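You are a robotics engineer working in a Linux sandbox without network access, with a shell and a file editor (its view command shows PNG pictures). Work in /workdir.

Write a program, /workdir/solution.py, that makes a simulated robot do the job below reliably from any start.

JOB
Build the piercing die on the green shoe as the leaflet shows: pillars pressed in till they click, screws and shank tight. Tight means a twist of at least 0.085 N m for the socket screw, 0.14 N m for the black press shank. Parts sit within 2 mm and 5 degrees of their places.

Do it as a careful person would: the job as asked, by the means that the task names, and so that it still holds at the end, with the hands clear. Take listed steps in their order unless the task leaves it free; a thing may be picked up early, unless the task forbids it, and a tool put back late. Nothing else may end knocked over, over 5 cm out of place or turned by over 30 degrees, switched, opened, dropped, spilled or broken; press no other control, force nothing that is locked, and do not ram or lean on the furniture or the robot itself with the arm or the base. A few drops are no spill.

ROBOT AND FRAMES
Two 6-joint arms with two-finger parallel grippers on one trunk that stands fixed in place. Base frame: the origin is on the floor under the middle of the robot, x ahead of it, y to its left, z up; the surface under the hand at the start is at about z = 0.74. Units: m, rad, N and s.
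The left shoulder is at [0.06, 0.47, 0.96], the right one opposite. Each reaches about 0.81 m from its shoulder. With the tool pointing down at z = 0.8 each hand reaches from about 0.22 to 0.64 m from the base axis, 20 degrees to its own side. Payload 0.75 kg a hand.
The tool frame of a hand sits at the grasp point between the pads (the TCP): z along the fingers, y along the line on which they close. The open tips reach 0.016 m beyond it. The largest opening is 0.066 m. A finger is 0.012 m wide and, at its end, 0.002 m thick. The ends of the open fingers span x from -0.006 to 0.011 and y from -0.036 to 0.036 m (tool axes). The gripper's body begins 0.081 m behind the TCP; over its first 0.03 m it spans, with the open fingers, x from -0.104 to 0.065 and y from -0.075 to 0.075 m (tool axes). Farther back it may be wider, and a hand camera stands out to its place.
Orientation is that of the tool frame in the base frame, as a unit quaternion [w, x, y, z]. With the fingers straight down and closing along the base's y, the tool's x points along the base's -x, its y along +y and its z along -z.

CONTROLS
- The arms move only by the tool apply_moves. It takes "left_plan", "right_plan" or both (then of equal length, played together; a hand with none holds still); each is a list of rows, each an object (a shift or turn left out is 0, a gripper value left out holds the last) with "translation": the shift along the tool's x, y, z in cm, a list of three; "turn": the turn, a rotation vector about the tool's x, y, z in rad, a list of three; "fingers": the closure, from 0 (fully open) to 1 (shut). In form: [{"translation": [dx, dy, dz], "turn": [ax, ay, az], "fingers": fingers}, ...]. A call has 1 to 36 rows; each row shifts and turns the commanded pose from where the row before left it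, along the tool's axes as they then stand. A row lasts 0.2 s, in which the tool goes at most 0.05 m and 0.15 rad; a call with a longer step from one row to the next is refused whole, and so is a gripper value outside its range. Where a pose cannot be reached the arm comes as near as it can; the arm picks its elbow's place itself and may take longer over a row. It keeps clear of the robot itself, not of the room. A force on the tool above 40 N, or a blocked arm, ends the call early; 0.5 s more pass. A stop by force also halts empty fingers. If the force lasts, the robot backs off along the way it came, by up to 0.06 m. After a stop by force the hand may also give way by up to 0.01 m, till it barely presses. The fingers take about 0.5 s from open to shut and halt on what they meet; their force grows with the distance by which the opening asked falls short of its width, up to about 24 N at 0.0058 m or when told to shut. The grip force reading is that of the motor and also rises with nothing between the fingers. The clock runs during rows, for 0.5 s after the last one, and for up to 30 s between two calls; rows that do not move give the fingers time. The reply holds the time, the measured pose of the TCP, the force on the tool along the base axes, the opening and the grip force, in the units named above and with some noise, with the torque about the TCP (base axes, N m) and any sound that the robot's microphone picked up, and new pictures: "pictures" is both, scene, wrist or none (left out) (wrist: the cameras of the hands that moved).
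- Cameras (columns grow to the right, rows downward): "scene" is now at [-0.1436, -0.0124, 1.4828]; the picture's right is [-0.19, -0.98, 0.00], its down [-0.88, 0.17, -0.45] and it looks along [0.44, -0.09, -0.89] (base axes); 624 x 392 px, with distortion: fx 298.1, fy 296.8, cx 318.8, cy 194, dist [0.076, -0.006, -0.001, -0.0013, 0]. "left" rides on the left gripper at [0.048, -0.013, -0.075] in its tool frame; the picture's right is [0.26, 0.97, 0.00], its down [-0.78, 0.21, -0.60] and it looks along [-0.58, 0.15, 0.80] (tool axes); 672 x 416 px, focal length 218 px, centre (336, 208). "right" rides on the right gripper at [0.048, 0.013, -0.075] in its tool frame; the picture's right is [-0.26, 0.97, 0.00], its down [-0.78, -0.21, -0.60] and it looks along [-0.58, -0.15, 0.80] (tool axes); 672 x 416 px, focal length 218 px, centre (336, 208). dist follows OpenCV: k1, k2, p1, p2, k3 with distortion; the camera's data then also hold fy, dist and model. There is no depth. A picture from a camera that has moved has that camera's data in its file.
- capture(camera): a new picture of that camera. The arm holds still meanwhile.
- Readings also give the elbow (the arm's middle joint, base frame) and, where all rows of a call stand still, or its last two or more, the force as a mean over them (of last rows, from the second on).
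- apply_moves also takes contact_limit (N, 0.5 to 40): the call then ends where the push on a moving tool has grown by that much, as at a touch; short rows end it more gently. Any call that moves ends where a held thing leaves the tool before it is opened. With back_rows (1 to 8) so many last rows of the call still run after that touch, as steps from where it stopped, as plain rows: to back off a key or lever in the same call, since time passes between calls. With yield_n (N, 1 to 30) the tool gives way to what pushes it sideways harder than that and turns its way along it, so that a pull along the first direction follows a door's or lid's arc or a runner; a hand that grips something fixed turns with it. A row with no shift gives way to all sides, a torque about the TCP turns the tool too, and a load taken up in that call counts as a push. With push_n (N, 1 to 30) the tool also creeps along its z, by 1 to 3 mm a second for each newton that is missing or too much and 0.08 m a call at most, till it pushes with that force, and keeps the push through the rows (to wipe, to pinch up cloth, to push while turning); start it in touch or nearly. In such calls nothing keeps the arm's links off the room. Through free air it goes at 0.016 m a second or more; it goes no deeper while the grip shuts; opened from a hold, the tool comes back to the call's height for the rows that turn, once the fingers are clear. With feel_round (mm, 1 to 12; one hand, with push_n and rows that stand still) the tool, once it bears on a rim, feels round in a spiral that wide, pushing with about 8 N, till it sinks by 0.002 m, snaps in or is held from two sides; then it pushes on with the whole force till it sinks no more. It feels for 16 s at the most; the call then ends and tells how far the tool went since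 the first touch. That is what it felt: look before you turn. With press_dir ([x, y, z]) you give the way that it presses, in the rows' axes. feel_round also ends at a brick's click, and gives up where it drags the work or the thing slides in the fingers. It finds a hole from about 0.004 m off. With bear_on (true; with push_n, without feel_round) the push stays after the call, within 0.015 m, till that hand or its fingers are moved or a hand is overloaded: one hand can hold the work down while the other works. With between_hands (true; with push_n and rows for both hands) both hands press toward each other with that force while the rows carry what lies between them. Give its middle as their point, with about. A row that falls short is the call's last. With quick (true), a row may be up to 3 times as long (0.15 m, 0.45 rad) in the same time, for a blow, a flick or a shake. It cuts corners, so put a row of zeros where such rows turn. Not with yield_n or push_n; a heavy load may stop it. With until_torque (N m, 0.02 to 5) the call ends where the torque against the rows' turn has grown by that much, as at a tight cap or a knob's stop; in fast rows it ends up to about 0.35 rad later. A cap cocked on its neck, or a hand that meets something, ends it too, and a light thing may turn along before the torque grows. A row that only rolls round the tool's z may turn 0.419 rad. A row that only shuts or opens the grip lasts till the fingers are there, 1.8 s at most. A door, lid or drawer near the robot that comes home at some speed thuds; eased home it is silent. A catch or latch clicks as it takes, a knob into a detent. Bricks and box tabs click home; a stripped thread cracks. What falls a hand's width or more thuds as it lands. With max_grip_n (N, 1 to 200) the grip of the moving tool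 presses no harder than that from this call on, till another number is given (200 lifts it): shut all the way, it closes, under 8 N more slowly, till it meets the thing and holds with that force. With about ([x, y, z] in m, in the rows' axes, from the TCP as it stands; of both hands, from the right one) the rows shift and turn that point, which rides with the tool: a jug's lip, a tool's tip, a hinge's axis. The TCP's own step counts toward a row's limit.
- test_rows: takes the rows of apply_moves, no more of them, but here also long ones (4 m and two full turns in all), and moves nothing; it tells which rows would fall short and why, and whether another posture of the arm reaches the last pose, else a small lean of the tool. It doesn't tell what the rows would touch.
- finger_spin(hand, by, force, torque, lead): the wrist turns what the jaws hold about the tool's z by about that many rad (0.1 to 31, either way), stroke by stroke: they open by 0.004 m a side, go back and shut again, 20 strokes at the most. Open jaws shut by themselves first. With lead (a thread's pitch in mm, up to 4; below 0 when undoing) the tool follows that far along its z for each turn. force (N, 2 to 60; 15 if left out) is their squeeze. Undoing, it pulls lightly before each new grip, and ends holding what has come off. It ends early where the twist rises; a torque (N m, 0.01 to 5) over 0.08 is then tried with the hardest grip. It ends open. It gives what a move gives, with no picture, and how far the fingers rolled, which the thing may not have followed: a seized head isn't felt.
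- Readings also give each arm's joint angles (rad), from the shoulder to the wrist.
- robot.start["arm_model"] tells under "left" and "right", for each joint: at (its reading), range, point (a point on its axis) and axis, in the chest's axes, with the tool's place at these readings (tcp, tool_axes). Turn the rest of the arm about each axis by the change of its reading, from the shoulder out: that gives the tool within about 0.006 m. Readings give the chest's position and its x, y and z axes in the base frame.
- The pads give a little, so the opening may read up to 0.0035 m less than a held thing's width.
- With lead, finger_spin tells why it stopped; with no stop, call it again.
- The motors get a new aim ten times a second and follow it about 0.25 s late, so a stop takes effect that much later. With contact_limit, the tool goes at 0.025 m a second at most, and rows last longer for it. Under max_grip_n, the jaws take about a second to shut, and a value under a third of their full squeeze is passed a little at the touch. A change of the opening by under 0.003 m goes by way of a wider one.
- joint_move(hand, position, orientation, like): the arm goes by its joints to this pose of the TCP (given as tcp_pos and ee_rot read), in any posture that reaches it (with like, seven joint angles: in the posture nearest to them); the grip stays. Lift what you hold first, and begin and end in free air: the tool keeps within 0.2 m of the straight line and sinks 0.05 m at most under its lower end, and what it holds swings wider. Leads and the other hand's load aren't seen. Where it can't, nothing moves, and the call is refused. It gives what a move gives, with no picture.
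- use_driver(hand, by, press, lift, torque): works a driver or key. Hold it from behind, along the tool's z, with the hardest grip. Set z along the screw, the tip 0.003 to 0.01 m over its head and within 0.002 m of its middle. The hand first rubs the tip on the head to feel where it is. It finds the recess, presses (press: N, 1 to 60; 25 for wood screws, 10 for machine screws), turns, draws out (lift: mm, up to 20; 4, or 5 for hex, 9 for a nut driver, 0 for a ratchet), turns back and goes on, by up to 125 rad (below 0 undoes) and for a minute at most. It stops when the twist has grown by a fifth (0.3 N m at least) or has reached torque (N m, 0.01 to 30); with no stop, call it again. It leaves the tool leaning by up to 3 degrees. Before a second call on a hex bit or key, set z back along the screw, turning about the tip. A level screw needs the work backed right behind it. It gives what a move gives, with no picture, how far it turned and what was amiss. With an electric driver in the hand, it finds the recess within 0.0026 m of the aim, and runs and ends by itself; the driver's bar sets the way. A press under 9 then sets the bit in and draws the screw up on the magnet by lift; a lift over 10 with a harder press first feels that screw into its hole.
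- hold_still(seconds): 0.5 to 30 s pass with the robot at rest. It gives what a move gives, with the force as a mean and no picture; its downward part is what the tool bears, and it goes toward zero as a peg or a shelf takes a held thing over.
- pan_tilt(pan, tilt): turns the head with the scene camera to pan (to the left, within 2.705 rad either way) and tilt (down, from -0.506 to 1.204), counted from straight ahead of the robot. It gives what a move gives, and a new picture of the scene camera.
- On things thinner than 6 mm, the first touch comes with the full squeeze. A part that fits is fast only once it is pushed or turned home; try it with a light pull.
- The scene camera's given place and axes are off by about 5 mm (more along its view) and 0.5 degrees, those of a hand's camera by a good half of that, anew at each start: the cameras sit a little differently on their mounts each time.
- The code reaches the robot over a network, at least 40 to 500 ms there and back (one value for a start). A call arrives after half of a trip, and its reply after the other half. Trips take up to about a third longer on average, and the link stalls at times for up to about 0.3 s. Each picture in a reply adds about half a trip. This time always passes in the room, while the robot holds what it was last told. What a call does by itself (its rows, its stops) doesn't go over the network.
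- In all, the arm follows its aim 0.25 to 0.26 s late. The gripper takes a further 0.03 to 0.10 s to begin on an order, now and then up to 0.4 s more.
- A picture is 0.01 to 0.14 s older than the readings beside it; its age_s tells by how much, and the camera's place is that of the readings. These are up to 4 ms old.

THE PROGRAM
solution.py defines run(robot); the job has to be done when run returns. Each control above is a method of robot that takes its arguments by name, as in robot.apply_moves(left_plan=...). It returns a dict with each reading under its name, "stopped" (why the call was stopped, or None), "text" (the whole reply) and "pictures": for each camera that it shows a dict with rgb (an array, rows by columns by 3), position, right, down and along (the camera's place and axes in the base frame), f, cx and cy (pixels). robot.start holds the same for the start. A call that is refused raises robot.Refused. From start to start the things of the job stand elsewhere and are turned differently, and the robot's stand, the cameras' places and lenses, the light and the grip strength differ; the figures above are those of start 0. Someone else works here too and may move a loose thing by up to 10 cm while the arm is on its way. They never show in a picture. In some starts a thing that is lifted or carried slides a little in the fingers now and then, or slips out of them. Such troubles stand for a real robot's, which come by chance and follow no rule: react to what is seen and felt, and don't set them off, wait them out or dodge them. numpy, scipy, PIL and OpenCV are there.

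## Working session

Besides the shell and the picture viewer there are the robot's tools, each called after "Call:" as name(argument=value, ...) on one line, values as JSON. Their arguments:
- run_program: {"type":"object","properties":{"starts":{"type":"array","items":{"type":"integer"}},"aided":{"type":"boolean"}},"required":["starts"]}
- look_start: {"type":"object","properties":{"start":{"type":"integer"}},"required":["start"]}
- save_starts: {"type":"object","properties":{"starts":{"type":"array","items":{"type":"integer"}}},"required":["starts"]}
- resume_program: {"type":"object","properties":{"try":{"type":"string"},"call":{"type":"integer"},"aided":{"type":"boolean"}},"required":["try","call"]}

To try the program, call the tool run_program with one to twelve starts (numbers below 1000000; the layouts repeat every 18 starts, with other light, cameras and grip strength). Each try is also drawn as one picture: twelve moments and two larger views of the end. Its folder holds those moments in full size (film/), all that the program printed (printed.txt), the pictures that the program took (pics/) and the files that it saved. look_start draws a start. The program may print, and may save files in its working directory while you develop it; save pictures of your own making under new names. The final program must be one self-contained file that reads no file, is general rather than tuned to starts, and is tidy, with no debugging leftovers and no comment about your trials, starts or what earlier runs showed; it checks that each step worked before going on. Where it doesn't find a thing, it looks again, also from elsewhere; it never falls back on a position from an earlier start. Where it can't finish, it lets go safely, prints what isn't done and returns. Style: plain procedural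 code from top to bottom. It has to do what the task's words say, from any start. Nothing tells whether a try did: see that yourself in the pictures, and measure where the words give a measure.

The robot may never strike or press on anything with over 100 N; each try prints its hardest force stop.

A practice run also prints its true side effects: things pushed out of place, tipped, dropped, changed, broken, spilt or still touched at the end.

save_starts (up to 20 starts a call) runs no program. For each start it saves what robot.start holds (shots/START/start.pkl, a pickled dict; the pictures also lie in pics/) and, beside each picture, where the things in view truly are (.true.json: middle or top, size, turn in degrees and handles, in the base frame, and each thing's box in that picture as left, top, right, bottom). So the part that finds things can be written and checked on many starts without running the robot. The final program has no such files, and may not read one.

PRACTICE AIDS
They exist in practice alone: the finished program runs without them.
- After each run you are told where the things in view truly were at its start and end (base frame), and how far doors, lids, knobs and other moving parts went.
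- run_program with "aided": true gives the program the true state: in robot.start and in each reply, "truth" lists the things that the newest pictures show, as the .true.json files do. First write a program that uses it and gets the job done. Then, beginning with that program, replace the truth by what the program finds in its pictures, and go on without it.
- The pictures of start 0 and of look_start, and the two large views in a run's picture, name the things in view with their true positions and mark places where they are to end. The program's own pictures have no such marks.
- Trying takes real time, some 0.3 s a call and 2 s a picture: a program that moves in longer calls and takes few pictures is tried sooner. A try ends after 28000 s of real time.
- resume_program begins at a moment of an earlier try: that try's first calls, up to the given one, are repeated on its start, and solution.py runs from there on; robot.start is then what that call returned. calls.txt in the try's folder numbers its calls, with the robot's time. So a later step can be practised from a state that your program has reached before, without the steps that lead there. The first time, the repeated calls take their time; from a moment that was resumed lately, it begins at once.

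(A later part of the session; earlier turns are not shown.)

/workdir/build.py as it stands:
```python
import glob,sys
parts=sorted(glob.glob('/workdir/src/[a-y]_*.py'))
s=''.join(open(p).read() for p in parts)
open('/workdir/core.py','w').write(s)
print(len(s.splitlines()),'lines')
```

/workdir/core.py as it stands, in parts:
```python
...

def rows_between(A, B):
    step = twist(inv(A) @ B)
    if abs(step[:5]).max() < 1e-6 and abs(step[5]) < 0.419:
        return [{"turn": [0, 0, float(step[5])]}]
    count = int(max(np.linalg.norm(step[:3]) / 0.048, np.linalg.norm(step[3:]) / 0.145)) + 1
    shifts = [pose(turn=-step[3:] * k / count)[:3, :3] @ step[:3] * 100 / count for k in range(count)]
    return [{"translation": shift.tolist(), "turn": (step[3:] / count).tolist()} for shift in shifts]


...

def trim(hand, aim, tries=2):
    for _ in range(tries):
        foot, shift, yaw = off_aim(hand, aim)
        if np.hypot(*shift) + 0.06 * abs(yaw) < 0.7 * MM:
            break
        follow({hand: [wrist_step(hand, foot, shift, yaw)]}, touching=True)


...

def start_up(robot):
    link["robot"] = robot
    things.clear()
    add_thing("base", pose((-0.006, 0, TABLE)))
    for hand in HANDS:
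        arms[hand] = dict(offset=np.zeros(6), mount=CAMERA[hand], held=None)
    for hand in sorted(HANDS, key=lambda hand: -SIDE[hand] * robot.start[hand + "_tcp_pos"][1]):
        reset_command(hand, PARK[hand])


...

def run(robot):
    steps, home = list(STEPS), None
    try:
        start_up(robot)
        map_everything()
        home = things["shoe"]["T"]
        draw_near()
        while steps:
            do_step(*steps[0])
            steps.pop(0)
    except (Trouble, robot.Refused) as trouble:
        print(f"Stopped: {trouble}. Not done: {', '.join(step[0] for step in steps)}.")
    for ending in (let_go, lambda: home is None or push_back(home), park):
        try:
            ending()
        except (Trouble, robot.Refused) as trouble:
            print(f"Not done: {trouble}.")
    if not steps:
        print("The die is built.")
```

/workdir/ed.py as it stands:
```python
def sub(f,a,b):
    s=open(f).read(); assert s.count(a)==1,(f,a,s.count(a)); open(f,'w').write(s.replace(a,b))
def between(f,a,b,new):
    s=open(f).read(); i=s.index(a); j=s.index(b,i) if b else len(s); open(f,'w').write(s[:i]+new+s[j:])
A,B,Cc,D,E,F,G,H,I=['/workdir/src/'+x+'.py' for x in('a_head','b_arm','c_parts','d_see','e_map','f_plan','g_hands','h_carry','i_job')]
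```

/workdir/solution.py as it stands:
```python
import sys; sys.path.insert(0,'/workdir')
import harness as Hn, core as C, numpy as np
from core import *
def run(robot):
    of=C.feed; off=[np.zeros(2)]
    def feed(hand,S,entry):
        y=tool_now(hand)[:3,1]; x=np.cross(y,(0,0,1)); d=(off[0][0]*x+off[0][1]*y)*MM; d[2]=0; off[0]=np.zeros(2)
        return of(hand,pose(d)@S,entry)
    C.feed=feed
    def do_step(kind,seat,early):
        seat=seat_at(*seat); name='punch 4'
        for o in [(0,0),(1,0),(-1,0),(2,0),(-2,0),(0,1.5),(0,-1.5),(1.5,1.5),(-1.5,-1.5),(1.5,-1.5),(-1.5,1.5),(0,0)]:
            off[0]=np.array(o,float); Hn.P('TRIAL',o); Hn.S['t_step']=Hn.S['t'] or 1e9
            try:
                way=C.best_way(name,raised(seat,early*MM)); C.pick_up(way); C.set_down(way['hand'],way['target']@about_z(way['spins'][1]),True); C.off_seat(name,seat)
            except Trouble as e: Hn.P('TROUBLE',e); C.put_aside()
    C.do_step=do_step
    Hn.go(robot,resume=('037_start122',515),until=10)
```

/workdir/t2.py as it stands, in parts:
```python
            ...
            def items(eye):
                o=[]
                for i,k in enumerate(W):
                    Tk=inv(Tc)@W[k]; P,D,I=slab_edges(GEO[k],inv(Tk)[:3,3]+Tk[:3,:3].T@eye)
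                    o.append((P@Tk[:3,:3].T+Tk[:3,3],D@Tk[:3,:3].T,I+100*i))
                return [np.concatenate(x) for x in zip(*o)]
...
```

```bash
cd /workdir && cat > e5.py <<'E'
from ed import *
sub(B,'''def rows_between(A, B):
''','''def rows_between(A, B):
    """The rows for apply_moves that take the commanded pose from A to B."""
''')
sub(G,'''def trim(hand, aim, tries=2):
    for _ in range(tries):''','''def trim(hand, aim):
    """Bring the held part over its aim by the wrist."""
    for _ in range(2):''')
sub(I,'''def start_up(robot):
''','''def start_up(robot):
    """Begin with an empty map and both hands parked."""
''')
sub(I,'''def run(robot):
''','''def run(robot):
    """Map the table, draw the shoe near, build the die on it, push it back and take the hands away."""
''')
sub(I,'''    except (Trouble, robot.Refused) as trouble:
        print(f"Stopped''','''    except Exception as trouble:
        print(f"Stopped''')
sub(I,'''        except (Trouble, robot.Refused) as trouble:
            print(f"Not done''','''        except Exception as trouble:
            print(f"Not done''')
E
python e5.py && python build.py && grep -n "trim(" core.py && cp core.py v/core_040.py && cp core.py solution.py && python -c "import solution"
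```

```text
1958 lines
1383:def trim(hand, aim):
1479:    trim(hand, pose((*swing, 0)) @ S)
```

Call:
run_program(starts=[126,127,128,130,131,133,134,138,140,141,142,143])

```text
start 126: the program ran to its end; ended at 1593 s after 660 calls; force stops 0; side effects: none; picture: runs/040_start126/film.png
truly, at the start (base frame, m): bright die plate middle [0.31, 0.206, 0.765], turned -78.0 degrees; black stripper plate middle [0.408, 0.226, 0.765], turned -78.0 degrees; red die spring middle [0.262, 0.067, 0.763], turned 1.0 degrees; red die spring middle [0.317, -0.069, 0.763], turned 70.0 degrees; piercing punch middle [0.526, 0.295, 0.777], turned -108.0 degrees; piercing punch middle [0.515, 0.26, 0.777], turned -108.0 degrees; piercing punch middle [0.504, 0.226, 0.777], turned -108.0 degrees; piercing punch middle [0.493, 0.192, 0.777], turned -108.0 degrees; grey punch plate middle [0.261, -0.299, 0.765], turned -79.0 degrees; blue pressure plate middle [0.349, -0.282, 0.765], turned -79.0 degrees; guide pillar middle [0.557, 0.39, 0.819], turned -108.0 degrees; socket screw middle [0.489, -0.151, 0.757], turned 145.0 degrees; guide pillar middle [0.54, 0.337, 0.819], turned -108.0 degrees; socket screw middle [0.517, 0.127, 0.757], turned 128.0 degrees; black press shank middle [0.553, -0.076, 0.765], turned 129.0 degrees; drilled block middle [0.526, 0.295, 0.76], turned -108.0 degrees
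truly, at the end (base frame, m): bright die plate middle [0.428, 0.002, 0.767], turned -92.0 degrees; black stripper plate middle [0.428, 0.002, 0.778], turned -92.0 degrees; red die spring middle [0.43, 0.085, 0.789], turned 4.0 degrees; red die spring middle [0.425, -0.08, 0.789], turned 73.0 degrees; piercing punch middle [0.429, 0.051, 0.805], turned -163.0 degrees; piercing punch middle [0.428, 0.019, 0.805], turned -140.0 degrees; piercing punch middle [0.427, -0.014, 0.805], turned -138.0 degrees; piercing punch middle [0.426, -0.047, 0.805], turned -138.0 degrees; grey punch plate middle [0.428, 0.002, 0.817], turned -92.0 degrees; blue pressure plate middle [0.428, 0.002, 0.837], turned -92.0 degrees; guide pillar middle [0.431, 0.085, 0.8], turned -154.0 degrees; socket screw middle [0.405, -0.054, 0.772], turned 139.0 degrees; guide pillar middle [0.425, -0.081, 0.8], turned 173.0 degrees; black press shank middle [0.428, 0.002, 0.858], turned 149.0 degrees; orange hex key middle [0.446, -0.389, 0.809], turned -100.0 degrees; plate rest middle [0.305, -0.291, 0.75], turned -79.0 degrees
The die is built.

start 127: the program ran to its end; ended at 1981 s after 637 calls; force stops 0; side effects: none; picture: runs/040_start127/film.png
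truly, at the start (base frame, m): bright die plate middle [0.311, 0.238, 0.765], turned -71.0 degrees; black stripper plate middle [0.406, 0.271, 0.765], turned -71.0 degrees; red die spring middle [0.612, 0.039, 0.763], turned 58.0 degrees; red die spring middle [0.319, 0.11, 0.763], turned 152.0 degrees; piercing punch middle [0.569, 0.27, 0.777], turned -75.0 degrees; piercing punch middle [0.578, 0.236, 0.777], turned -75.0 degrees; piercing punch middle [0.587, 0.201, 0.777], turned -75.0 degrees; piercing punch middle [0.597, 0.166, 0.777], turned -75.0 degrees; grey punch plate middle [0.316, -0.304, 0.765], turned -78.0 degrees; blue pressure plate middle [0.404, -0.285, 0.765], turned -78.0 degrees; guide pillar middle [0.543, 0.367, 0.819], turned -75.0 degrees; socket screw middle [0.328, -0.07, 0.757], turned -177.0 degrees; guide pillar middle [0.557, 0.314, 0.819], turned -75.0 degrees; socket screw middle [0.47, 0.152, 0.757], turned 99.0 degrees; black press shank middle [0.298, -0.16, 0.765], turned -83.0 degrees; plate rest middle [0.359, 0.254, 0.75], turned -71.0 degrees
truly, at the end (base frame, m): bright die plate middle [0.48, 0.001, 0.767], turned -96.0 degrees; black stripper plate middle [0.48, 0.001, 0.778], turned -96.0 degrees; red die spring middle [0.612, 0.039, 0.763], turned 58.0 degrees; red die spring middle [0.422, 0.45, 0.763], turned -157.0 degrees; grey punch plate middle [0.316, -0.304, 0.765], turned -78.0 degrees; blue pressure plate middle [0.404, -0.285, 0.765], turned -78.0 degrees; guide pillar middle [0.543, 0.367, 0.819], turned -75.0 degrees; guide pillar middle [0.557, 0.314, 0.819], turned -75.0 degrees; black press shank middle [0.298, -0.16, 0.765], turned -83.0 degrees; plate rest middle [0.36, -0.295, 0.75],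 turned -78.0 degrees; plate rest middle [0.359, 0.254, 0.75], turned -71.0 degrees; orange hex key middle [0.603, -0.315, 0.809], turned -76.0 degrees
screw 2 does not go in
screw 2 is not seen where it was put
not seen: screw 2
not seen: screw 2
not seen: screw 2
not seen: screw 2
not seen: screw 2
not seen: screw 2
not seen: screw 2
Stopped: screw 2 could not be put in its place. Not done: screw, pillar, pillar, spring, spring, punch plate, punch, punch, punch, punch, blue plate, shank.

start 128: the program ran to its end; ended at 1826 s after 749 calls; force stops 0; side effects: none; picture: runs/040_start128/film.png
truly, at the start (base frame, m): bright die plate middle [0.316, 0.238, 0.765], turned -78.0 degrees; black stripper plate middle [0.414, 0.258, 0.765], turned -78.0 degrees; red die spring middle [0.34, 0.131, 0.763], turned 145.0 degrees; red die spring middle [0.378, 0.023, 0.763], turned 149.0 degrees; piercing punch middle [0.554, 0.324, 0.777], turned -103.0 degrees; piercing punch middle [0.529, 0.219, 0.777], turned -103.0 degrees; grey punch plate middle [0.374, -0.187, 0.765], turned -103.0 degrees; blue pressure plate middle [0.462, -0.207, 0.765], turned -103.0 degrees; guide pillar middle [0.576, 0.422, 0.819], turned -103.0 degrees; socket screw middle [0.28, -0.13, 0.757], turned 117.0 degrees; guide pillar middle [0.564, 0.368, 0.819], turned -103.0 degrees; socket screw middle [0.421, 0.075, 0.757], turned -31.0 degrees; black press shank middle [0.609, -0.308, 0.765], turned 8.0 degrees; green die shoe middle [0.499, 0.05, 0.762], turned -90.0 degrees; plate rest middle [0.418, -0.197, 0.75], turned -103.0 degrees; drilled block middle [0.554, 0.324, 0.76], turned -103.0 degrees
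truly, at the end (base frame, m): bright die plate middle [0.477, 0.041, 0.767], turned -97.0 degrees; black stripper plate middle [0.477, 0.041, 0.778], turned -97.0 degrees; red die spring middle [0.467, -0.041, 0.789], turned -87.0 degrees; red die spring middle [0.486, 0.123, 0.789], turned 148.0 degrees; piercing punch middle [0.475, 0.025, 0.805], turned -146.0 degrees; piercing punch middle [0.482, 0.09, 0.805], turned -159.0 degrees; piercing punch middle [0.479, 0.057, 0.805], turned -137.0 degrees; grey punch plate middle [0.477, 0.041, 0.817], turned -97.0 degrees; blue pressure plate middle [0.477, 0.041, 0.837], turned -97.0 degrees; guide pillar middle [0.487, 0.124, 0.8], turned -153.0 degrees; guide pillar middle [0.467, -0.041, 0.8], turned 174.0 degrees; socket screw middle [0.505, 0.096, 0.772], turned -117.0 degrees; black press shank middle [0.477, 0.041, 0.858], turned 34.0 degrees; plate rest middle [0.365, 0.248, 0.75], turned -78.0 degrees; orange hex key middle [0.564, -0.29, 0.809], turned -90.0 degrees; plate rest middle [0.418, -0.197, 0.75], turned -103.0 degrees
The die is built.

start 130: the program ran to its end; ended at 1598 s after 707 calls; force stops 0; side effects: none; picture: runs/040_start130/film.png
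truly, at the start (base frame, m): bright die plate middle [0.38, 0.147, 0.765], turned -75.0 degrees; black stripper plate middle [0.476, 0.173, 0.765], turned -75.0 degrees; red die spring middle [0.378, -0.079, 0.763], turned -77.0 degrees; red die spring middle [0.39, -0.245, 0.763], turned -40.0 degrees; piercing punch middle [0.602, 0.167, 0.777], turned -90.0 degrees; piercing punch middle [0.602, 0.131, 0.777], turned -90.0 degrees; piercing punch middle [0.602, 0.095, 0.777], turned -90.0 degrees; grey punch plate middle [0.35, -0.383, 0.765], turned -92.0 degrees; blue pressure plate middle [0.44, -0.386, 0.765], turned -92.0 degrees; guide pillar middle [0.601, 0.267, 0.819], turned -90.0 degrees; socket screw middle [0.319, -0.254, 0.757], turned 70.0 degrees; guide pillar middle [0.601, 0.212, 0.819], turned -90.0 degrees; socket screw middle [0.505, -0.324, 0.757], turned 81.0 degrees; black press shank middle [0.514, -0.432, 0.765], turned -96.0 degrees; steel wire length middle [0.406, 0.805, 0.766], turned -90.0 degrees; wire rest middle [0.406, 0.805, 0.753], turned -90.0 degrees
truly, at the end (base frame, m): bright die plate middle [0.477, -0.067, 0.767], turned 89.0 degrees; black stripper plate middle [0.477, -0.067, 0.778], turned -91.0 degrees; red die spring middle [0.475, -0.15, 0.789], turned -86.0 degrees; red die spring middle [0.479, 0.016, 0.789], turned -73.0 degrees; piercing punch middle [0.476, -0.115, 0.805], turned -125.0 degrees; piercing punch middle [0.476, -0.083, 0.805], turned -121.0 degrees; piercing punch middle [0.477, -0.05, 0.805], turned -124.0 degrees; piercing punch middle [0.478, -0.018, 0.805], turned -30.0 degrees; grey punch plate middle [0.477, -0.067, 0.817], turned -91.0 degrees; blue pressure plate middle [0.477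, -0.067, 0.837], turned -91.0 degrees; guide pillar middle [0.479, 0.016, 0.8], turned -135.0 degrees; guide pillar middle [0.475, -0.15, 0.8], turned 172.0 degrees; socket screw middle [0.5, -0.01, 0.772], turned 60.0 degrees; black press shank middle [0.477, -0.067, 0.858], turned -61.0 degrees; plate rest middle [0.395, -0.384, 0.75], turned -92.0 degrees; orange hex key middle [0.564, -0.44, 0.809], turned -90.0 degrees
The die is built.

start 131: the program ran to its end; ended at 2392 s after 947 calls; force stops 0; side effects: none; picture: runs/040_start131/film.png
truly, at the start (base frame, m): bright die plate middle [0.368, 0.226, 0.765], turned -117.0 degrees; black stripper plate middle [0.457, 0.181, 0.765], turned -117.0 degrees; red die spring middle [0.317, -0.245, 0.763], turned 165.0 degrees; red die spring middle [0.402, -0.109, 0.763], turned -48.0 degrees; piercing punch middle [0.622, 0.229, 0.777], turned -62.0 degrees; piercing punch middle [0.639, 0.197, 0.777], turned -62.0 degrees; grey punch plate middle [0.404, -0.266, 0.765], turned -103.0 degrees; blue pressure plate middle [0.491, -0.287, 0.765], turned -103.0 degrees; guide pillar middle [0.559, 0.349, 0.819], turned -62.0 degrees; guide pillar middle [0.584, 0.301, 0.819], turned -62.0 degrees; socket screw middle [0.684, -0.156, 0.757], turned 168.0 degrees; black press shank middle [0.701, -0.324, 0.765], turned -41.0 degrees; plate rest middle [0.447, -0.276, 0.75], turned -103.0 degrees; green die shoe middle [0.549, -0.05, 0.762], turned -90.0 degrees; steel wire length middle [0.456, 0.855, 0.766], turned -90.0 degrees; wire rest middle [0.456, 0.855, 0.753], turned -90.0 degrees
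truly, at the end (base frame, m): bright die plate middle [0.525, -0.03, 0.767], turned -89.0 degrees; black stripper plate middle [0.525, -0.031, 0.778], turned -89.0 degrees; red die spring middle [0.526, -0.113, 0.789], turned 175.0 degrees; red die spring middle [0.524, 0.052, 0.789], turned 44.0 degrees; piercing punch middle [0.525, -0.08, 0.805], turned -85.0 degrees; piercing punch middle [0.525, -0.047, 0.805], turned -98.0 degrees; piercing punch middle [0.525, -0.014, 0.805], turned -94.0 degrees; piercing punch middle [0.524, 0.018, 0.805], turned -11.0 degrees; grey punch plate middle [0.525, -0.03, 0.817], turned -89.0 degrees; blue pressure plate middle [0.525, -0.031, 0.837], turned -89.0 degrees; guide pillar middle [0.524, 0.052, 0.8], turned -108.0 degrees; socket screw middle [0.545, 0.027, 0.772], turned 49.0 degrees; guide pillar middle [0.526, -0.114, 0.8], turned -174.0 degrees; socket screw middle [0.505, -0.088, 0.772], turned 111.0 degrees; black press shank middle [0.525, -0.031, 0.858], turned 20.0 degrees; plate rest middle [0.447, -0.276, 0.75], turned -103.0 degrees
die plate does not come free
The die is built.

start 133: the program ran to its end; ended at 1955 s after 794 calls; force stops 0; side effects: none; picture: runs/040_start133/film.png
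truly, at the start (base frame, m): bright die plate middle [0.286, 0.296, 0.765], turned -94.0 degrees; black stripper plate middle [0.385, 0.289, 0.765], turned -94.0 degrees; red die spring middle [0.215, 0.253, 0.763], turned 137.0 degrees; red die spring middle [0.282, 0.091, 0.763], turned -173.0 degrees; piercing punch middle [0.5, 0.286, 0.777], turned -97.0 degrees; piercing punch middle [0.496, 0.25, 0.777], turned -97.0 degrees; piercing punch middle [0.492, 0.214, 0.777], turned -97.0 degrees; piercing punch middle [0.488, 0.178, 0.777], turned -97.0 degrees; grey punch plate middle [0.246, -0.229, 0.765], turned -75.0 degrees; blue pressure plate middle [0.333, -0.205, 0.765], turned -75.0 degrees; guide pillar middle [0.512, 0.385, 0.819], turned -97.0 degrees; guide pillar middle [0.506, 0.33, 0.819], turned -97.0 degrees; socket screw middle [0.455, -0.078, 0.757], turned -104.0 degrees; black press shank middle [0.483, -0.025, 0.765], turned 31.0 degrees; plate rest middle [0.335, 0.292, 0.75], turned -94.0 degrees; drilled block middle [0.5, 0.286, 0.76], turned -97.0 degrees
truly, at the end (base frame, m): bright die plate middle [0.376, 0.035, 0.767], turned -94.0 degrees; black stripper plate middle [0.376, 0.035, 0.778], turned -93.0 degrees; red die spring middle [0.371, -0.047, 0.789], turned -151.0 degrees; red die spring middle [0.381, 0.118, 0.789], turned -166.0 degrees; piercing punch middle [0.377, 0.052, 0.805], turned -132.0 degrees; piercing punch middle [0.379, 0.084, 0.805], turned -148.0 degrees; piercing punch middle [0.375, 0.019, 0.805], turned -126.0 degrees; piercing punch middle [0.373, -0.014, 0.805], turned -120.0 degrees; grey punch plate middle [0.376, 0.035, 0.817], turned -94.0 degrees; blue pressure plate middle [0.376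, 0.035, 0.837], turned -94.0 degrees; guide pillar middle [0.371, -0.047, 0.8], turned -120.0 degrees; socket screw middle [0.352, -0.02, 0.772], turned -96.0 degrees; guide pillar middle [0.381, 0.118, 0.8], turned -132.0 degrees; black press shank middle [0.376, 0.035, 0.858], turned 43.0 degrees; orange hex key middle [0.439, -0.343, 0.809], turned -93.0 degrees; plate rest middle [0.335, 0.292, 0.75], turned -94.0 degrees
die plate slipped out of the fingers
stripper slipped out of the fingers
The die is built.

start 134: the program ran to its end; ended at 1472 s after 649 calls; force stops 0; side effects: none; picture: runs/040_start134/film.png
truly, at the start (base frame, m): bright die plate middle [0.427, 0.349, 0.765], turned -88.0 degrees; black stripper plate middle [0.527, 0.352, 0.765], turned -88.0 degrees; red die spring middle [0.645, 0.208, 0.763], turned 176.0 degrees; red die spring middle [0.389, 0.022, 0.763], turned -70.0 degrees; piercing punch middle [0.634, 0.403, 0.777], turned -106.0 degrees; piercing punch middle [0.624, 0.369, 0.777], turned -106.0 degrees; piercing punch middle [0.614, 0.334, 0.777], turned -106.0 degrees; piercing punch middle [0.604, 0.3, 0.777], turned -106.0 degrees; grey punch plate middle [0.414, -0.165, 0.765], turned -90.0 degrees; blue pressure plate middle [0.504, -0.165, 0.765], turned -90.0 degrees; guide pillar middle [0.661, 0.5, 0.819], turned -106.0 degrees; socket screw middle [0.34, -0.163, 0.757], turned -137.0 degrees; guide pillar middle [0.646, 0.447, 0.819], turned -106.0 degrees; socket screw middle [0.633, 0.067, 0.757], turned -98.0 degrees; black press shank middle [0.56, -0.128, 0.765], turned 102.0 degrees; plate rest middle [0.459, -0.165, 0.75], turned -90.0 degrees
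truly, at the end (base frame, m): bright die plate middle [0.528, 0.074, 0.767], turned -93.0 degrees; black stripper plate middle [0.528, 0.074, 0.778], turned -93.0 degrees; red die spring middle [0.524, -0.009, 0.789], turned 103.0 degrees; red die spring middle [0.533, 0.156, 0.789], turned -96.0 degrees; piercing punch middle [0.531, 0.122, 0.805], turned 166.0 degrees; piercing punch middle [0.525, 0.025, 0.805], turned -156.0 degrees; piercing punch middle [0.527, 0.058, 0.805], turned -150.0 degrees; piercing punch middle [0.529, 0.09, 0.805], turned -147.0 degrees; grey punch plate middle [0.528, 0.074, 0.817], turned -93.0 degrees; blue pressure plate middle [0.528, 0.073, 0.837], turned -93.0 degrees; guide pillar middle [0.533, 0.157, 0.8], turned 165.0 degrees; guide pillar middle [0.524, -0.009, 0.8], turned 167.0 degrees; socket screw middle [0.504, 0.018, 0.772], turned -64.0 degrees; black press shank middle [0.528, 0.073, 0.858], turned 113.0 degrees; plate rest middle [0.477, 0.351, 0.75], turned -88.0 degrees
The die is built.

start 138: the program ran to its end; ended at 1579 s after 683 calls; force stops 0; side effects: none; picture: runs/040_start138/film.png
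truly, at the start (base frame, m): bright die plate middle [0.262, 0.246, 0.765], turned -70.0 degrees; black stripper plate middle [0.356, 0.28, 0.765], turned -70.0 degrees; red die spring middle [0.438, 0.308, 0.763], turned 1.0 degrees; red die spring middle [0.322, 0.008, 0.763], turned -60.0 degrees; piercing punch middle [0.542, 0.264, 0.777], turned -99.0 degrees; piercing punch middle [0.536, 0.229, 0.777], turned -99.0 degrees; piercing punch middle [0.531, 0.193, 0.777], turned -99.0 degrees; piercing punch middle [0.525, 0.157, 0.777], turned -99.0 degrees; grey punch plate middle [0.273, -0.252, 0.765], turned -88.0 degrees; blue pressure plate middle [0.363, -0.249, 0.765], turned -88.0 degrees; guide pillar middle [0.557, 0.363, 0.819], turned -99.0 degrees; socket screw middle [0.482, -0.238, 0.757], turned 26.0 degrees; guide pillar middle [0.549, 0.309, 0.819], turned -99.0 degrees; socket screw middle [0.463, -0.162, 0.757], turned 167.0 degrees; black press shank middle [0.595, -0.158, 0.753], turned -77.0 degrees; plate rest middle [0.309, 0.263, 0.75], turned -70.0 degrees
truly, at the end (base frame, m): bright die plate middle [0.427, 0.005, 0.767], turned -95.0 degrees; black stripper plate middle [0.426, 0.005, 0.778], turned -95.0 degrees; red die spring middle [0.434, 0.088, 0.789], turned -31.0 degrees; red die spring middle [0.42, -0.077, 0.789], turned 36.0 degrees; piercing punch middle [0.428, 0.022, 0.805], turned -135.0 degrees; piercing punch middle [0.43, 0.054, 0.805], turned -151.0 degrees; piercing punch middle [0.425, -0.011, 0.805], turned -130.0 degrees; grey punch plate middle [0.426, 0.006, 0.817], turned 85.0 degrees; blue pressure plate middle [0.426, 0.005, 0.837], turned -95.0 degrees; guide pillar middle [0.42, -0.077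, 0.8], turned -122.0 degrees; socket screw middle [0.401, -0.05, 0.772], turned 54.0 degrees; guide pillar middle [0.433, 0.088, 0.8], turned -134.0 degrees; socket screw middle [0.452, 0.061, 0.772], turned 100.0 degrees; black press shank middle [0.426, 0.005, 0.858], turned 78.0 degrees; plate rest middle [0.309, 0.263, 0.75], turned -70.0 degrees; plate rest middle [0.318, -0.25, 0.75], turned -88.0 degrees
The die is built.

start 140: the program ran to its end; ended at 2016 s after 796 calls; force stops 0; side effects: none; picture: runs/040_start140/film.png
truly, at the start (base frame, m): bright die plate middle [0.31, 0.217, 0.765], turned -101.0 degrees; black stripper plate middle [0.408, 0.197, 0.765], turned -101.0 degrees; red die spring middle [0.362, -0.116, 0.763], turned -90.0 degrees; red die spring middle [0.408, -0.001, 0.763], turned -38.0 degrees; piercing punch middle [0.501, 0.24, 0.777], turned -93.0 degrees; piercing punch middle [0.499, 0.204, 0.777], turned -93.0 degrees; piercing punch middle [0.497, 0.168, 0.777], turned -93.0 degrees; piercing punch middle [0.495, 0.132, 0.777], turned -93.0 degrees; grey punch plate middle [0.378, -0.303, 0.765], turned -86.0 degrees; blue pressure plate middle [0.467, -0.297, 0.765], turned -86.0 degrees; guide pillar middle [0.507, 0.34, 0.819], turned -93.0 degrees; socket screw middle [0.295, 0.008, 0.757], turned -143.0 degrees; guide pillar middle [0.504, 0.285, 0.819], turned -93.0 degrees; socket screw middle [0.406, -0.161, 0.757], turned 159.0 degrees; black press shank middle [0.304, -0.233, 0.765], turned 40.0 degrees; green die shoe middle [0.499, -0.05, 0.762], turned -90.0 degrees
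truly, at the end (base frame, m): bright die plate middle [0.477, -0.036, 0.767], turned -92.0 degrees; black stripper plate middle [0.477, -0.036, 0.778], turned -92.0 degrees; red die spring middle [0.475, -0.118, 0.789], turned -87.0 degrees; red die spring middle [0.479, 0.047, 0.789], turned 19.0 degrees; piercing punch middle [0.478, 0.013, 0.805], turned -151.0 degrees; piercing punch middle [0.477, -0.019, 0.805], turned -120.0 degrees; piercing punch middle [0.476, -0.052, 0.805], turned -120.0 degrees; piercing punch middle [0.476, -0.084, 0.805], turned -111.0 degrees; grey punch plate middle [0.477, -0.035, 0.817], turned -92.0 degrees; blue pressure plate middle [0.477, -0.036, 0.837], turned -92.0 degrees; guide pillar middle [0.479, 0.047, 0.8], turned -133.0 degrees; socket screw middle [0.455, -0.092, 0.772], turned -178.0 degrees; guide pillar middle [0.475, -0.119, 0.8], turned 153.0 degrees; socket screw middle [0.5, 0.021, 0.772], turned 178.0 degrees; black press shank middle [0.477, -0.036, 0.858], turned 54.0 degrees; orange hex key middle [0.552, -0.393, 0.809], turned -91.0 degrees
spring 1 is no longer where it was
spring 1 slipped out of the fingers
The die is built.

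start 141: the program ran to its end; ended at 502 s after 116 calls; force stops 0; side effects: none; picture: runs/040_start141/film.png
truly, at the start (base frame, m): bright die plate middle [0.33, 0.194, 0.765], turned -83.0 degrees; black stripper plate middle [0.429, 0.206, 0.765], turned -83.0 degrees; red die spring middle [0.283, -0.171, 0.763], turned -148.0 degrees; red die spring middle [0.578, -0.087, 0.763], turned -169.0 degrees; piercing punch middle [0.537, 0.255, 0.777], turned -105.0 degrees; piercing punch middle [0.528, 0.221, 0.777], turned -105.0 degrees; grey punch plate middle [0.291, -0.357, 0.765], turned -71.0 degrees; blue pressure plate middle [0.376, -0.328, 0.765], turned -71.0 degrees; guide pillar middle [0.563, 0.352, 0.819], turned -105.0 degrees; guide pillar middle [0.549, 0.299, 0.819], turned -105.0 degrees; socket screw middle [0.6, -0.166, 0.757], turned 79.0 degrees; black press shank middle [0.556, -0.43, 0.765], turned -47.0 degrees; green die shoe middle [0.449, -0.05, 0.762], turned -90.0 degrees; steel wire length middle [0.356, 0.855, 0.766], turned -90.0 degrees; wire rest middle [0.356, 0.855, 0.753], turned -90.0 degrees; plate rest middle [0.333, -0.342, 0.75], turned -71.0 degrees
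truly, at the end (base frame, m): bright die plate middle [0.33, 0.194, 0.765], turned -83.0 degrees; black stripper plate middle [0.429, 0.206, 0.765], turned -83.0 degrees; red die spring middle [0.283, -0.171, 0.763], turned -148.0 degrees; red die spring middle [0.578, -0.087, 0.763], turned -169.0 degrees; piercing punch middle [0.537, 0.255, 0.777], turned -105.0 degrees; grey punch plate middle [0.291, -0.357, 0.765], turned -71.0 degrees; blue pressure plate middle [0.376, -0.328, 0.765], turned -71.0 degrees; guide pillar middle [0.563, 0.352, 0.819], turned -105.0 degrees; socket screw middle [0.24, -0.01, 0.757], turned -103.0 degrees; guide pillar middle [0.549, 0.299, 0.819], turned -105.0 degrees; socket screw middle [0.6, -0.166, 0.757], turned 79.0 degrees; black press shank middle [0.556, -0.43, 0.765], turned -47.0 degrees; orange hex key middle [0.516, -0.425, 0.809], turned -94.0 degrees; plate rest middle [0.333, -0.342, 0.75], turned -71.0 degrees; drilled block middle [0.522, -0.347, 0.771], turned -94.0 degrees; plate rest middle [0.379, 0.2, 0.75], turned -83.0 degrees
not seen: shank
not seen: shank
not seen: shank
not seen: shank
Stopped: not everything was found. Not done: die plate, stripper, screw, screw, pillar, pillar, spring, spring, punch plate, punch, punch, punch, punch, blue plate, shank.

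start 142: the program ran to its end; ended at 1685 s after 706 calls; force stops 0; side effects: none; picture: runs/040_start142/film.png
truly, at the start (base frame, m): bright die plate middle [0.383, 0.251, 0.765], turned -112.0 degrees; black stripper plate middle [0.476, 0.213, 0.765], turned -112.0 degrees; red die spring middle [0.652, -0.018, 0.763], turned -121.0 degrees; red die spring middle [0.429, 0.013, 0.763], turned 99.0 degrees; piercing punch middle [0.6, 0.312, 0.777], turned -102.0 degrees; piercing punch middle [0.593, 0.277, 0.777], turned -102.0 degrees; piercing punch middle [0.585, 0.242, 0.777], turned -102.0 degrees; piercing punch middle [0.577, 0.207, 0.777], turned -102.0 degrees; grey punch plate middle [0.429, -0.264, 0.765], turned -99.0 degrees; blue pressure plate middle [0.517, -0.279, 0.765], turned -99.0 degrees; guide pillar middle [0.622, 0.41, 0.819], turned -102.0 degrees; socket screw middle [0.344, -0.133, 0.757], turned -105.0 degrees; guide pillar middle [0.61, 0.356, 0.819], turned -102.0 degrees; socket screw middle [0.381, -0.011, 0.757], turned -138.0 degrees; black press shank middle [0.323, -0.191, 0.765], turned -126.0 degrees; green die shoe middle [0.549, 0.0, 0.762], turned -90.0 degrees
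truly, at the end (base frame, m): bright die plate middle [0.53, 0.003, 0.767], turned -92.0 degrees; black stripper plate middle [0.53, 0.003, 0.778], turned -92.0 degrees; red die spring middle [0.652, -0.018, 0.763], turned -121.0 degrees; red die spring middle [0.533, 0.085, 0.789], turned -164.0 degrees; grey punch plate middle [0.429, -0.264, 0.765], turned -99.0 degrees; blue pressure plate middle [0.517, -0.279, 0.765], turned -99.0 degrees; guide pillar middle [0.533, 0.086, 0.8], turned -154.0 degrees; socket screw middle [0.507, -0.053, 0.772], turned -112.0 degrees; guide pillar middle [0.527, -0.08, 0.8], turned 170.0 degrees; black press shank middle [0.323, -0.191, 0.765], turned -126.0 degrees; plate rest middle [0.473, -0.271, 0.75], turned -99.0 degrees; plate rest middle [0.43, 0.232, 0.75], turned -112.0 degrees; orange hex key middle [0.627, -0.37, 0.809], turned -101.0 degrees
Stopped: spring 1 could not be put in its place. Not done: spring, spring, punch plate, punch, punch, punch, punch, blue plate, shank.

start 143: the program ran to its end; ended at 2087 s after 830 calls; force stops 0; side effects: none; picture: runs/040_start143/film.png
truly, at the start (base frame, m): bright die plate middle [0.28, 0.141, 0.765], turned -68.0 degrees; black stripper plate middle [0.372, 0.179, 0.765], turned -68.0 degrees; red die spring middle [0.233, -0.309, 0.763], turned -171.0 degrees; red die spring middle [0.542, 0.034, 0.763], turned -15.0 degrees; piercing punch middle [0.503, 0.199, 0.777], turned -104.0 degrees; piercing punch middle [0.494, 0.164, 0.777], turned -104.0 degrees; piercing punch middle [0.485, 0.129, 0.777], turned -104.0 degrees; piercing punch middle [0.476, 0.094, 0.777], turned -104.0 degrees; grey punch plate middle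 [0.322, -0.285, 0.765], turned -93.0 degrees; blue pressure plate middle [0.412, -0.29, 0.765], turned -93.0 degrees; guide pillar middle [0.527, 0.296, 0.819], turned -104.0 degrees; socket screw middle [0.61, -0.087, 0.757], turned 164.0 degrees; guide pillar middle [0.514, 0.243, 0.819], turned -104.0 degrees; socket screw middle [0.252, -0.185, 0.757], turned 62.0 degrees; black press shank middle [0.562, -0.257, 0.765], turned -136.0 degrees; green die shoe middle [0.449, -0.05, 0.762], turned -90.0 degrees
truly, at the end (base frame, m): bright die plate middle [0.428, -0.045, 0.767], turned 91.0 degrees; black stripper plate middle [0.429, -0.045, 0.778], turned -89.0 degrees; red die spring middle [0.428, 0.038, 0.789], turned 13.0 degrees; red die spring middle [0.429, -0.127, 0.789], turned -79.0 degrees; piercing punch middle [0.428, 0.004, 0.805], turned -165.0 degrees; piercing punch middle [0.428, -0.028, 0.805], turned -132.0 degrees; piercing punch middle [0.428, -0.061, 0.805], turned -135.0 degrees; piercing punch middle [0.429, -0.093, 0.805], turned -142.0 degrees; grey punch plate middle [0.428, -0.044, 0.817], turned -90.0 degrees; blue pressure plate middle [0.428, -0.045, 0.837], turned -90.0 degrees; guide pillar middle [0.428, 0.038, 0.8], turned -135.0 degrees; socket screw middle [0.408, -0.102, 0.772], turned -105.0 degrees; guide pillar middle [0.429, -0.128, 0.8], turned 151.0 degrees; black press shank middle [0.428, -0.045, 0.858], turned -101.0 degrees; orange hex key middle [0.499, -0.384, 0.809], turned -95.0 degrees; plate rest middle [0.367, -0.287, 0.75], turned -93.0 degrees
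The die is built.
```

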